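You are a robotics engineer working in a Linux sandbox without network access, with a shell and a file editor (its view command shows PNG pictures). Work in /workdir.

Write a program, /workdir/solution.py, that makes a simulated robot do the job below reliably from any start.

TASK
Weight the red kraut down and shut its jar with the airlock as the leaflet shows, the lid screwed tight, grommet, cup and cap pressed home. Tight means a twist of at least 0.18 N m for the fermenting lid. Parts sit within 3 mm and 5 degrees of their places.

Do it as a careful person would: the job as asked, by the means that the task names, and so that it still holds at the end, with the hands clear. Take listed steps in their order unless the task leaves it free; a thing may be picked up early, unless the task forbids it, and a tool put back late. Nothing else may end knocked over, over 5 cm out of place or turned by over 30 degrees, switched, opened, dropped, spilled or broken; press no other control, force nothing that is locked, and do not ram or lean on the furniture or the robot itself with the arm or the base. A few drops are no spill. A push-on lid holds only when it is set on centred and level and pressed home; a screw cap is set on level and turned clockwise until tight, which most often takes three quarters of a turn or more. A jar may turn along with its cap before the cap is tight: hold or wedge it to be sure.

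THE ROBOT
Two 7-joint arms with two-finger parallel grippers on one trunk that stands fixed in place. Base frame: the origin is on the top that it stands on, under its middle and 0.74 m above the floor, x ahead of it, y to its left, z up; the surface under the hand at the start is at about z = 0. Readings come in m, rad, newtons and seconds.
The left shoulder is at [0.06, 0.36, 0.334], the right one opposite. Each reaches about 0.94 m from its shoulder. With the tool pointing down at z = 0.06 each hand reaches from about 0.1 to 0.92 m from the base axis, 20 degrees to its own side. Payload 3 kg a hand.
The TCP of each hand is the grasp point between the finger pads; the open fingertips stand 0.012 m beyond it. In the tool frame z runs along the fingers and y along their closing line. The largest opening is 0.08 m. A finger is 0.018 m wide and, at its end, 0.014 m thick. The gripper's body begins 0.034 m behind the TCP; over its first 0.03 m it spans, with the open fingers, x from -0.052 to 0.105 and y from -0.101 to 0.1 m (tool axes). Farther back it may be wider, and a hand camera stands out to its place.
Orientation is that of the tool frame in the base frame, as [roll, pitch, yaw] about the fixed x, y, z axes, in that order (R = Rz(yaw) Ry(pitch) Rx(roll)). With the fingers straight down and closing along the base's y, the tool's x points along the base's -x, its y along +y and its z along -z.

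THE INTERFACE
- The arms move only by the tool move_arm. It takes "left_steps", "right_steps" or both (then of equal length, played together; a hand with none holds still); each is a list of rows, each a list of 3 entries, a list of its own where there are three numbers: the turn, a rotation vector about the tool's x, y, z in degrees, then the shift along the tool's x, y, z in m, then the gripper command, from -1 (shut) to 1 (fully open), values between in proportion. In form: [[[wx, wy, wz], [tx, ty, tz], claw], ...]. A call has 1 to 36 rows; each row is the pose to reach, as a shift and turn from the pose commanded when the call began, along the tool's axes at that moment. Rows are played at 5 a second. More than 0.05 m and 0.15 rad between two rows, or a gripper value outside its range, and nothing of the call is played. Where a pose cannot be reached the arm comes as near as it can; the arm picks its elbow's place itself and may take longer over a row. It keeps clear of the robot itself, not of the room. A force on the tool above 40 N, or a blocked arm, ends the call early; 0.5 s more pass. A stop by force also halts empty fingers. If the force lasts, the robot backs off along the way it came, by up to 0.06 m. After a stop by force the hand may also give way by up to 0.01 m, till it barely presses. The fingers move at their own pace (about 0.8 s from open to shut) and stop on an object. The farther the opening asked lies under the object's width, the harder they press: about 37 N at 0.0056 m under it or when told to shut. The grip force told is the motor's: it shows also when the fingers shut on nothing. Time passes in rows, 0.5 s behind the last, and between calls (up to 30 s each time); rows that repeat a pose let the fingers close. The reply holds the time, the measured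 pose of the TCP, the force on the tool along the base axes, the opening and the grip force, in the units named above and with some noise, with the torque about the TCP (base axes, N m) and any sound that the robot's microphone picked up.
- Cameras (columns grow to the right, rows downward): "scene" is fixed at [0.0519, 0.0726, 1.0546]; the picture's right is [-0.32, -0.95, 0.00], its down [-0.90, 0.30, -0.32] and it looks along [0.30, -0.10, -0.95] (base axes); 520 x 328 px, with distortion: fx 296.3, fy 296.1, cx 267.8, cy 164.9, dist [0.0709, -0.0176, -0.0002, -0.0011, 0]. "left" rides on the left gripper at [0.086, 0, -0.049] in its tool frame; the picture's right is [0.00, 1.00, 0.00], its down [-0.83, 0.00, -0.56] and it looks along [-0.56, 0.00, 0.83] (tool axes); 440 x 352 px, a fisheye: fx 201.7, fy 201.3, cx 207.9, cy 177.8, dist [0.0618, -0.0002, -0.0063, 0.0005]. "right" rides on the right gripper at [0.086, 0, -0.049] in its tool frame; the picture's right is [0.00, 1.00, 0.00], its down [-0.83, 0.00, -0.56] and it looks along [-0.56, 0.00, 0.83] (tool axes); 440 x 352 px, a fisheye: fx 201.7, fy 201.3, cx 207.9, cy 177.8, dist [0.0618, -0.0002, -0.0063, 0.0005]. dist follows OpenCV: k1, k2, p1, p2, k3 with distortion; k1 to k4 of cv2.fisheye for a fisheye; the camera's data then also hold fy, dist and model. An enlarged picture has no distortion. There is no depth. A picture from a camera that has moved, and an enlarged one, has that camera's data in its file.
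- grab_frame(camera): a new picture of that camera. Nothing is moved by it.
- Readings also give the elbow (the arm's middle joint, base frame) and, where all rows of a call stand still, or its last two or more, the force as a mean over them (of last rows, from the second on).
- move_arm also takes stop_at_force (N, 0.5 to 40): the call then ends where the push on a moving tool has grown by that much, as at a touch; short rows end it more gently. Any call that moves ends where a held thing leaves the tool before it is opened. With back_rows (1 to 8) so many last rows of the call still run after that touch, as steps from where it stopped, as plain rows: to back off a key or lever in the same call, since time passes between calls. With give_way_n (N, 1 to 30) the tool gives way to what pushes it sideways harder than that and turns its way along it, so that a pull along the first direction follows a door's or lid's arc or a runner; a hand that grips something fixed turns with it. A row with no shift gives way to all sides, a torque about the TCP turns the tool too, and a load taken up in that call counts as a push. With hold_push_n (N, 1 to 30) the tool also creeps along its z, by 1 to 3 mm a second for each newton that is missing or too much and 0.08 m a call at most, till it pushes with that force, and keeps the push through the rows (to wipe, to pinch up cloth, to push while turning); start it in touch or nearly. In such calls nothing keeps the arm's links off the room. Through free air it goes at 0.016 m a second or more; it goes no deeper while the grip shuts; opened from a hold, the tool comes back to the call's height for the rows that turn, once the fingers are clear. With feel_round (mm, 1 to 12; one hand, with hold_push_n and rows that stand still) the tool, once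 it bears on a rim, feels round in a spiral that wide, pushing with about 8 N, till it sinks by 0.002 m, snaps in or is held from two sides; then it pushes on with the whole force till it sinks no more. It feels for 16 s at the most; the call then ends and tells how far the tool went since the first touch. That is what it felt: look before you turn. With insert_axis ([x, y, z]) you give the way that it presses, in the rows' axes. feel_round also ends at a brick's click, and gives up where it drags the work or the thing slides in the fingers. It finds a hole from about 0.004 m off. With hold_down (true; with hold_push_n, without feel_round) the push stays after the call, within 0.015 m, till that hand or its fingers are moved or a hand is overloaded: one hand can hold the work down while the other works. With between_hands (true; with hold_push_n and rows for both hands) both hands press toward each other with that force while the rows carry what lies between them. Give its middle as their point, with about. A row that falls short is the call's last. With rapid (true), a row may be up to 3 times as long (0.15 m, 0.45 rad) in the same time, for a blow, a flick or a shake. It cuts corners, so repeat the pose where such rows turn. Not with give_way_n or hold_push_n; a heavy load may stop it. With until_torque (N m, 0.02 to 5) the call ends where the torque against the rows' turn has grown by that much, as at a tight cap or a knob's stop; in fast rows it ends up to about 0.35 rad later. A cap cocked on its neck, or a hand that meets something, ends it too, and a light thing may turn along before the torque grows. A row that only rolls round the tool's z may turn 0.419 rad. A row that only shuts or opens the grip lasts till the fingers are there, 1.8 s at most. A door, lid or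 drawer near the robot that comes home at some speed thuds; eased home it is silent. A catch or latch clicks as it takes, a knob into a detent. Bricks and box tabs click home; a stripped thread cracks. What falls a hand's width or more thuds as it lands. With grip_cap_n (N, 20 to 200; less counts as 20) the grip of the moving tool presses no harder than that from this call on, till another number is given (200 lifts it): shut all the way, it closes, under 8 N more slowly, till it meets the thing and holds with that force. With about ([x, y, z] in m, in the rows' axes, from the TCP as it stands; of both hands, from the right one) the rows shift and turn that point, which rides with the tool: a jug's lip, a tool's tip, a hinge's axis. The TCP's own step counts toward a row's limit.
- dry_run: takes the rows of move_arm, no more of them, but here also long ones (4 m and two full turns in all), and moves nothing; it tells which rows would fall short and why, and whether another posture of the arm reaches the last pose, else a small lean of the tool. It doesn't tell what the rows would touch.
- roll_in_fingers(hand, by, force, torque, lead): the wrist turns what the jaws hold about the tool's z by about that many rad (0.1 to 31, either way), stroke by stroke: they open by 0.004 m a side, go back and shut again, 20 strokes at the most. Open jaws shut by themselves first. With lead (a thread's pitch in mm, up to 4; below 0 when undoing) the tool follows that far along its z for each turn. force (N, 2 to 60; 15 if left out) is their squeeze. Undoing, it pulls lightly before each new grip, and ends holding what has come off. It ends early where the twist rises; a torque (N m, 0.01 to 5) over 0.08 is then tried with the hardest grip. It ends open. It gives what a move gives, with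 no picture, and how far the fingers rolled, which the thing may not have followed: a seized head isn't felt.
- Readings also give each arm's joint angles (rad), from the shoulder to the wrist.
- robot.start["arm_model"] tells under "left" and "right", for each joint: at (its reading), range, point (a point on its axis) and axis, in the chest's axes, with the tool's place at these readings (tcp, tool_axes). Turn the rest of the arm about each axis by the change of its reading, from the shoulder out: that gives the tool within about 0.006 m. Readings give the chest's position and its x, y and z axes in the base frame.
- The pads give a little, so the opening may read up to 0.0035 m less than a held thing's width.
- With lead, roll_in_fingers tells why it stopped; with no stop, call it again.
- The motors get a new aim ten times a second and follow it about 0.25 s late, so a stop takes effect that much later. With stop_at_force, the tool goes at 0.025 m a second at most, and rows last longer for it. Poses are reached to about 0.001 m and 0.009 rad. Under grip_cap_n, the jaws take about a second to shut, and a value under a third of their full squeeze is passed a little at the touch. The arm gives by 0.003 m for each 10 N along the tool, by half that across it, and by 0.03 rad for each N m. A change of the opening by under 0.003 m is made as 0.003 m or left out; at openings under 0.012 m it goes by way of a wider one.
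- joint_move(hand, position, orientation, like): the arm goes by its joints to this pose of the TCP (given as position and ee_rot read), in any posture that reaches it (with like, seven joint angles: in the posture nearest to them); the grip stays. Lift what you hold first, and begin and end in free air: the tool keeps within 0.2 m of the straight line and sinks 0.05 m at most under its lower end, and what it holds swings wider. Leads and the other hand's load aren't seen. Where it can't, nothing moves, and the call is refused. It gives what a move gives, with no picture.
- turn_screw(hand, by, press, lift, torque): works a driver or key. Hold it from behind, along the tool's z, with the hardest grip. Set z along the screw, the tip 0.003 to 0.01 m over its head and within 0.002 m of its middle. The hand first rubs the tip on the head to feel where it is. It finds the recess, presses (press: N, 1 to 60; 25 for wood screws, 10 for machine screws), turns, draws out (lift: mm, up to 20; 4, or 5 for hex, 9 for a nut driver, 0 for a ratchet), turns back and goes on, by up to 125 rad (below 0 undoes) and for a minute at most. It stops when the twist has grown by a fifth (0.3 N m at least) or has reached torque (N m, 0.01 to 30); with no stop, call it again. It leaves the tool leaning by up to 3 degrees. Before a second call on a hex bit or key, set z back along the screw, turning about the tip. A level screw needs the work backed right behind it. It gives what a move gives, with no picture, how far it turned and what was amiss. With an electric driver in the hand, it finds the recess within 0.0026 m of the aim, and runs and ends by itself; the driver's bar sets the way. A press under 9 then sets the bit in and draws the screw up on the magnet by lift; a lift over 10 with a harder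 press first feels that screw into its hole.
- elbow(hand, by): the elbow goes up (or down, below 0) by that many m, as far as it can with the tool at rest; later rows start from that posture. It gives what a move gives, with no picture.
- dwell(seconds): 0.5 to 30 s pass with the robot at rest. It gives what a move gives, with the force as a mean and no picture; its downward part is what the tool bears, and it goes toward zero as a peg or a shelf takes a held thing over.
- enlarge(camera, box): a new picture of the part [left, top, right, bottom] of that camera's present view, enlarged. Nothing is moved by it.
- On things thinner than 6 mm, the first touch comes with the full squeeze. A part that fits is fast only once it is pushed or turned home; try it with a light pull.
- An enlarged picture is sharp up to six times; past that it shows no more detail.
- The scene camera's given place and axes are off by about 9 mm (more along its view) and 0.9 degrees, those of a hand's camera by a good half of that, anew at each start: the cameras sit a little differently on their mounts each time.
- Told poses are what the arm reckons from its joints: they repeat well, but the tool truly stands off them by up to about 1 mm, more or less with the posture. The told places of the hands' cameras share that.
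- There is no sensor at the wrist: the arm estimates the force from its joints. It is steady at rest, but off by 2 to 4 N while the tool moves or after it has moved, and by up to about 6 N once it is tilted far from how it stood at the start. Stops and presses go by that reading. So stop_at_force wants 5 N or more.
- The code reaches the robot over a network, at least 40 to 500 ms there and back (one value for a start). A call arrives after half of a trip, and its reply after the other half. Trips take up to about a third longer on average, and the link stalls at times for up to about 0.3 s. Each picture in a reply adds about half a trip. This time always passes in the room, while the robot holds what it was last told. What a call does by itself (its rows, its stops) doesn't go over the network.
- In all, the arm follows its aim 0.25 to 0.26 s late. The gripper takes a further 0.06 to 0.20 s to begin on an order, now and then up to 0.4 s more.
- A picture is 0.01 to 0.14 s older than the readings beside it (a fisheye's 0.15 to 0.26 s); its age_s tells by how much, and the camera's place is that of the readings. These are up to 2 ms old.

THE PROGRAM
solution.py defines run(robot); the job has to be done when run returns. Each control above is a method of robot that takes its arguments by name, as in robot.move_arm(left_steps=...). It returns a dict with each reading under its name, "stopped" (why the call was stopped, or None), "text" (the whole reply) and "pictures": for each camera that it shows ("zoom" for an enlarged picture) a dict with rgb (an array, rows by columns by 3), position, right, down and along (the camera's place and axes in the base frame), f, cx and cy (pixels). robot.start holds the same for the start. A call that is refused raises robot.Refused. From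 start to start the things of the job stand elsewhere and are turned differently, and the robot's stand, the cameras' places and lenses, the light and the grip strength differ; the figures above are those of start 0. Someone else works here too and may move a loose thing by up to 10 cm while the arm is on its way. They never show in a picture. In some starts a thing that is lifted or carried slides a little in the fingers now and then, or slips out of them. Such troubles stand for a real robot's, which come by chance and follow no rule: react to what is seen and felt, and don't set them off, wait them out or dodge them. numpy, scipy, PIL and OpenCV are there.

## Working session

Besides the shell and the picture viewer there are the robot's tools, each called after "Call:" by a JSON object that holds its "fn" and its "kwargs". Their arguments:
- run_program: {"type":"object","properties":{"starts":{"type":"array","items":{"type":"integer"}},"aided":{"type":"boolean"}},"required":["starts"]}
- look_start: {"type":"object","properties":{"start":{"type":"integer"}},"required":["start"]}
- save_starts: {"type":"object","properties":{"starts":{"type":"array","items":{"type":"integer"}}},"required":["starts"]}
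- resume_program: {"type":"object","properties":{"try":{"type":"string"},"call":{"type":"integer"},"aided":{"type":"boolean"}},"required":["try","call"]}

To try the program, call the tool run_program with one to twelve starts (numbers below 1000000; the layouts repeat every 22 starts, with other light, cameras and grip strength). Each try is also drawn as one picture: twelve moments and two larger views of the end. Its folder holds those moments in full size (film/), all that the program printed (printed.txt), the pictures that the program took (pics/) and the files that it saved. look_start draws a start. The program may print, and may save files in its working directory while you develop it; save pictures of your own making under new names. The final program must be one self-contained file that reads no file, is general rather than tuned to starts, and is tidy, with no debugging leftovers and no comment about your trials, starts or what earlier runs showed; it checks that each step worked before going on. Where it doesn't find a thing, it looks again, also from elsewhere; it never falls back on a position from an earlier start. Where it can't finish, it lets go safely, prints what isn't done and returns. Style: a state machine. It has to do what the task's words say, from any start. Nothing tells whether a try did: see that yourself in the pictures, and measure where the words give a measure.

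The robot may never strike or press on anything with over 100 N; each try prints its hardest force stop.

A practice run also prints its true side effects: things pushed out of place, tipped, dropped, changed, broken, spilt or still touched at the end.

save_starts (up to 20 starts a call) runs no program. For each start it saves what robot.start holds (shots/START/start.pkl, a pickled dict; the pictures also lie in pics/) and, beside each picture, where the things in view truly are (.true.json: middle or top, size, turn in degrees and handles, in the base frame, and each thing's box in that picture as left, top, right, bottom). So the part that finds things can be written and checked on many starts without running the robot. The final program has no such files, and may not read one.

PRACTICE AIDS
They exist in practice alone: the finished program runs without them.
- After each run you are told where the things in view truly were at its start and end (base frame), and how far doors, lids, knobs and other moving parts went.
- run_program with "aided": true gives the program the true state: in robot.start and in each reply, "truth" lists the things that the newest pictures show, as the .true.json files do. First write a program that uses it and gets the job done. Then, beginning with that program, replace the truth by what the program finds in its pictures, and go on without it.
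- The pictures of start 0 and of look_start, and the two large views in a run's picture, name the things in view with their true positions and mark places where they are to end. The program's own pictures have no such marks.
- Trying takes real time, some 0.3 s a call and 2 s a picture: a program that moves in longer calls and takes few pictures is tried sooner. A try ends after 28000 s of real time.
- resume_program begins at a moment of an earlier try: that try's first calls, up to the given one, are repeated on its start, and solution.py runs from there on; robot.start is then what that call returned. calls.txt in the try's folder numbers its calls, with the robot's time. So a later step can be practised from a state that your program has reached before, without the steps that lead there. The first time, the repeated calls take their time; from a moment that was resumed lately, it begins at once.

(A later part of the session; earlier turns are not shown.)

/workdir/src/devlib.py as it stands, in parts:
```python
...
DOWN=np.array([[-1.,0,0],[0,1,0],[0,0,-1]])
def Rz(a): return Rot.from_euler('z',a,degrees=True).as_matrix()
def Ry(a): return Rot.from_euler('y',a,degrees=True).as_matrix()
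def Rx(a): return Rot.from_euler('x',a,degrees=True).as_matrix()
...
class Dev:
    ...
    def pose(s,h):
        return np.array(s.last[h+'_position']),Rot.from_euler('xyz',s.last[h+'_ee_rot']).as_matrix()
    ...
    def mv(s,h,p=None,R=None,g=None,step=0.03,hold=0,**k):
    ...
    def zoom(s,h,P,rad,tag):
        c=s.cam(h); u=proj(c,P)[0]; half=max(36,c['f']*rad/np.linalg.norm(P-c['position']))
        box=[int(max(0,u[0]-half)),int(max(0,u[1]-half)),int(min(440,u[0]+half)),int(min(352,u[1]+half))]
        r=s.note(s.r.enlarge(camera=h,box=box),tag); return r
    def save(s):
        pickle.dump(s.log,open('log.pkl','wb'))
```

View /workdir/v/m.png

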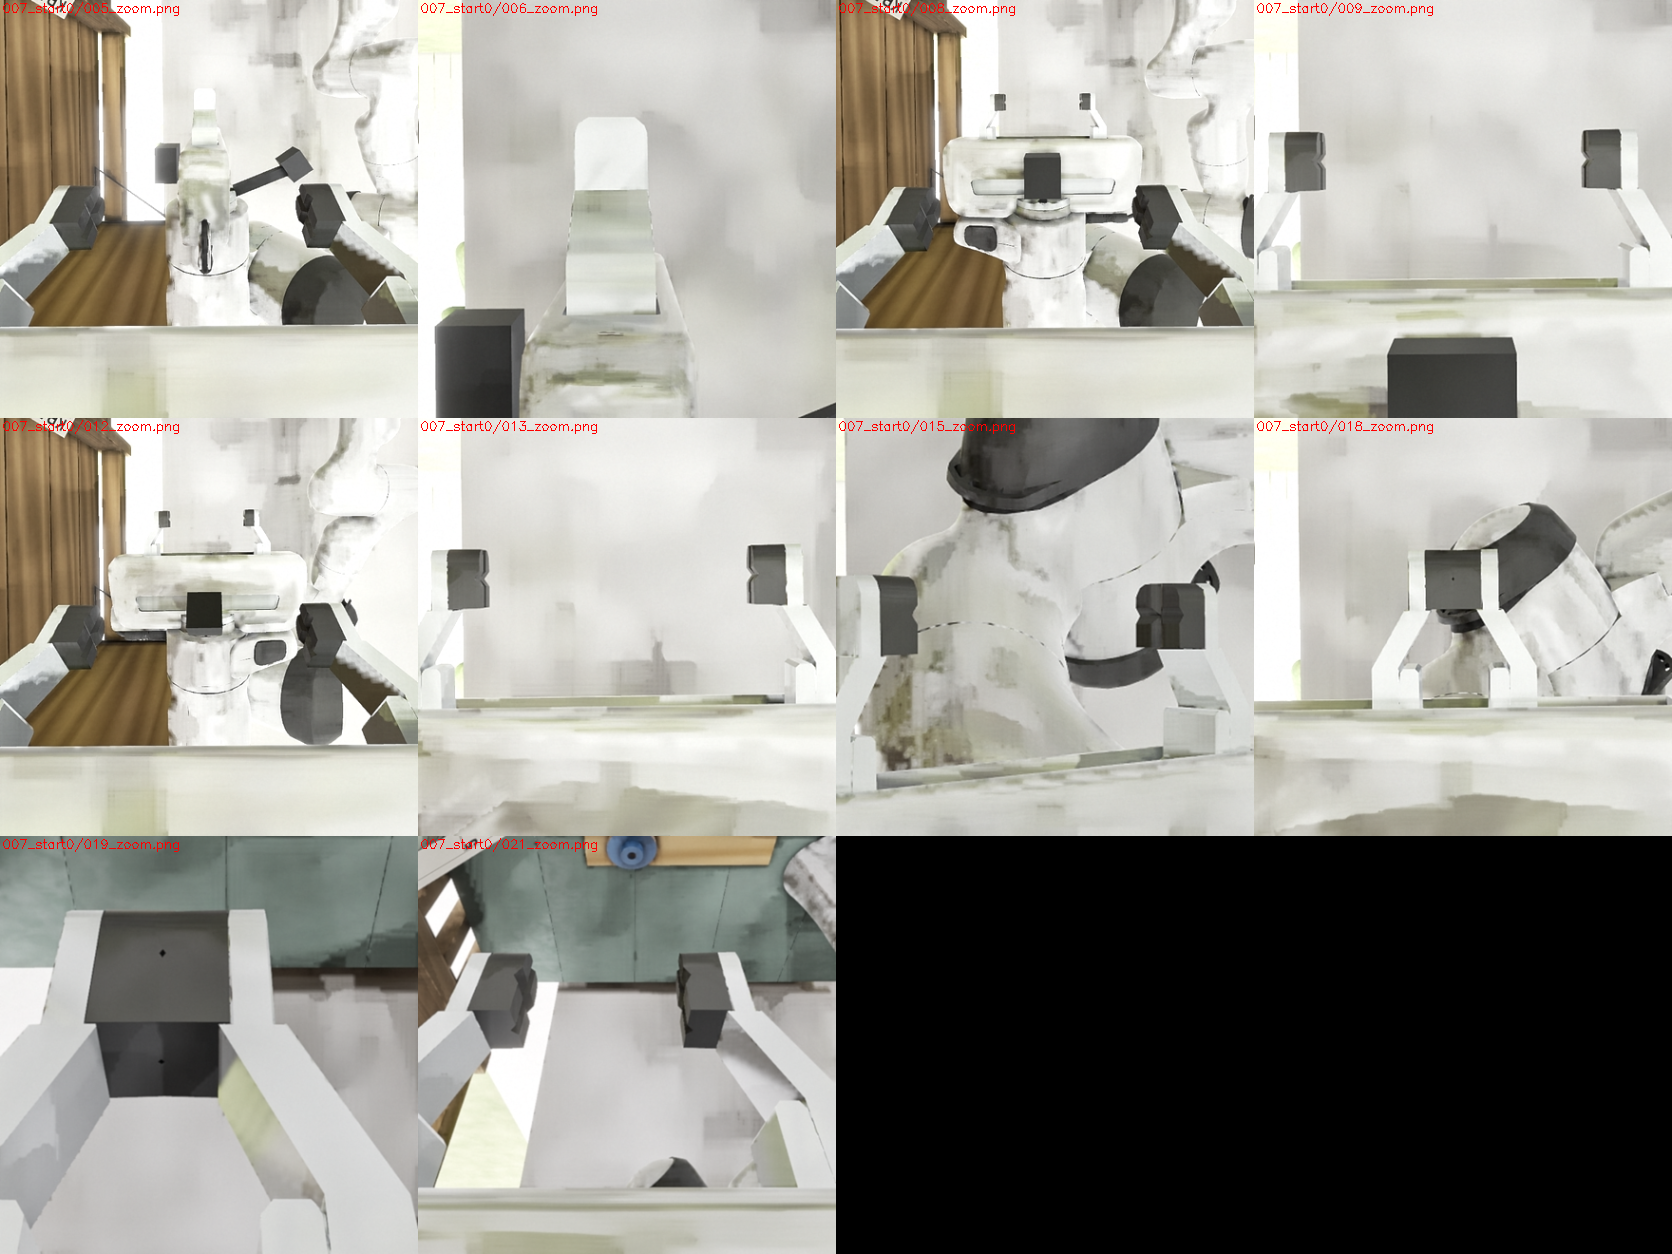

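```bash
cd /workdir; cat > /tmp/e.py <<'E'
def run(robot):
    D=Dev(robot)
    L=np.array([0.53,D.T['kraut jar leaflet']['centre'][1],0.09])
    for h,sg in (('left',1),('right',-1)):
        p,R=D.pose(h); D.mv(h,[p[0],p[1],0.38],DOWN)
        D.mv(h,[0.38,0.40*sg,0.36],DOWN)
    for h,sg in (('left',1),('right',-1)):
        D.mv(h,[0.42,0.30*sg,0.30],Ry(40)@DOWN,hold=1)
        for g in (1,0,-1):
            D.mv(h,g=g,hold=4)
            p,R=D.pose(h)
            D.zoom(h,p+R@[0,0,-0.012],0.05 if g>0 else 0.04,f'fing_{h}')
        D.mv(h,g=1,hold=3)
        T=L+[0,0.08*sg,0]
        for yaw,pitch,roll,dx,dy,z in [(0,0,0,-0.16,0,0.27),(-50,0,0,-0.12,0.08,0.27),(50,0,0,-0.12,-0.04,0.27),(0,30,0,-0.08,0,0.30),(0,-20,0,-0.16,0,0.27),(0,10,22,-0.14,-0.06,0.27),(0,10,-22,-0.14,0.06,0.27),(0,10,0,-0.10,0,0.21)]:
            D.mv(h,[T[0]+dx,T[1]+dy,z],Rz(yaw)@Rx(roll)@Ry(pitch)@DOWN,hold=2)
            D.zoom(h,T,0.11,f'leaf_{h}')
        D.mv(h,[0.38,0.40*sg,0.36],DOWN)
    D.save()
E
cat src/devlib.py /tmp/e.py > solution.py
```

```text
(no output)
```

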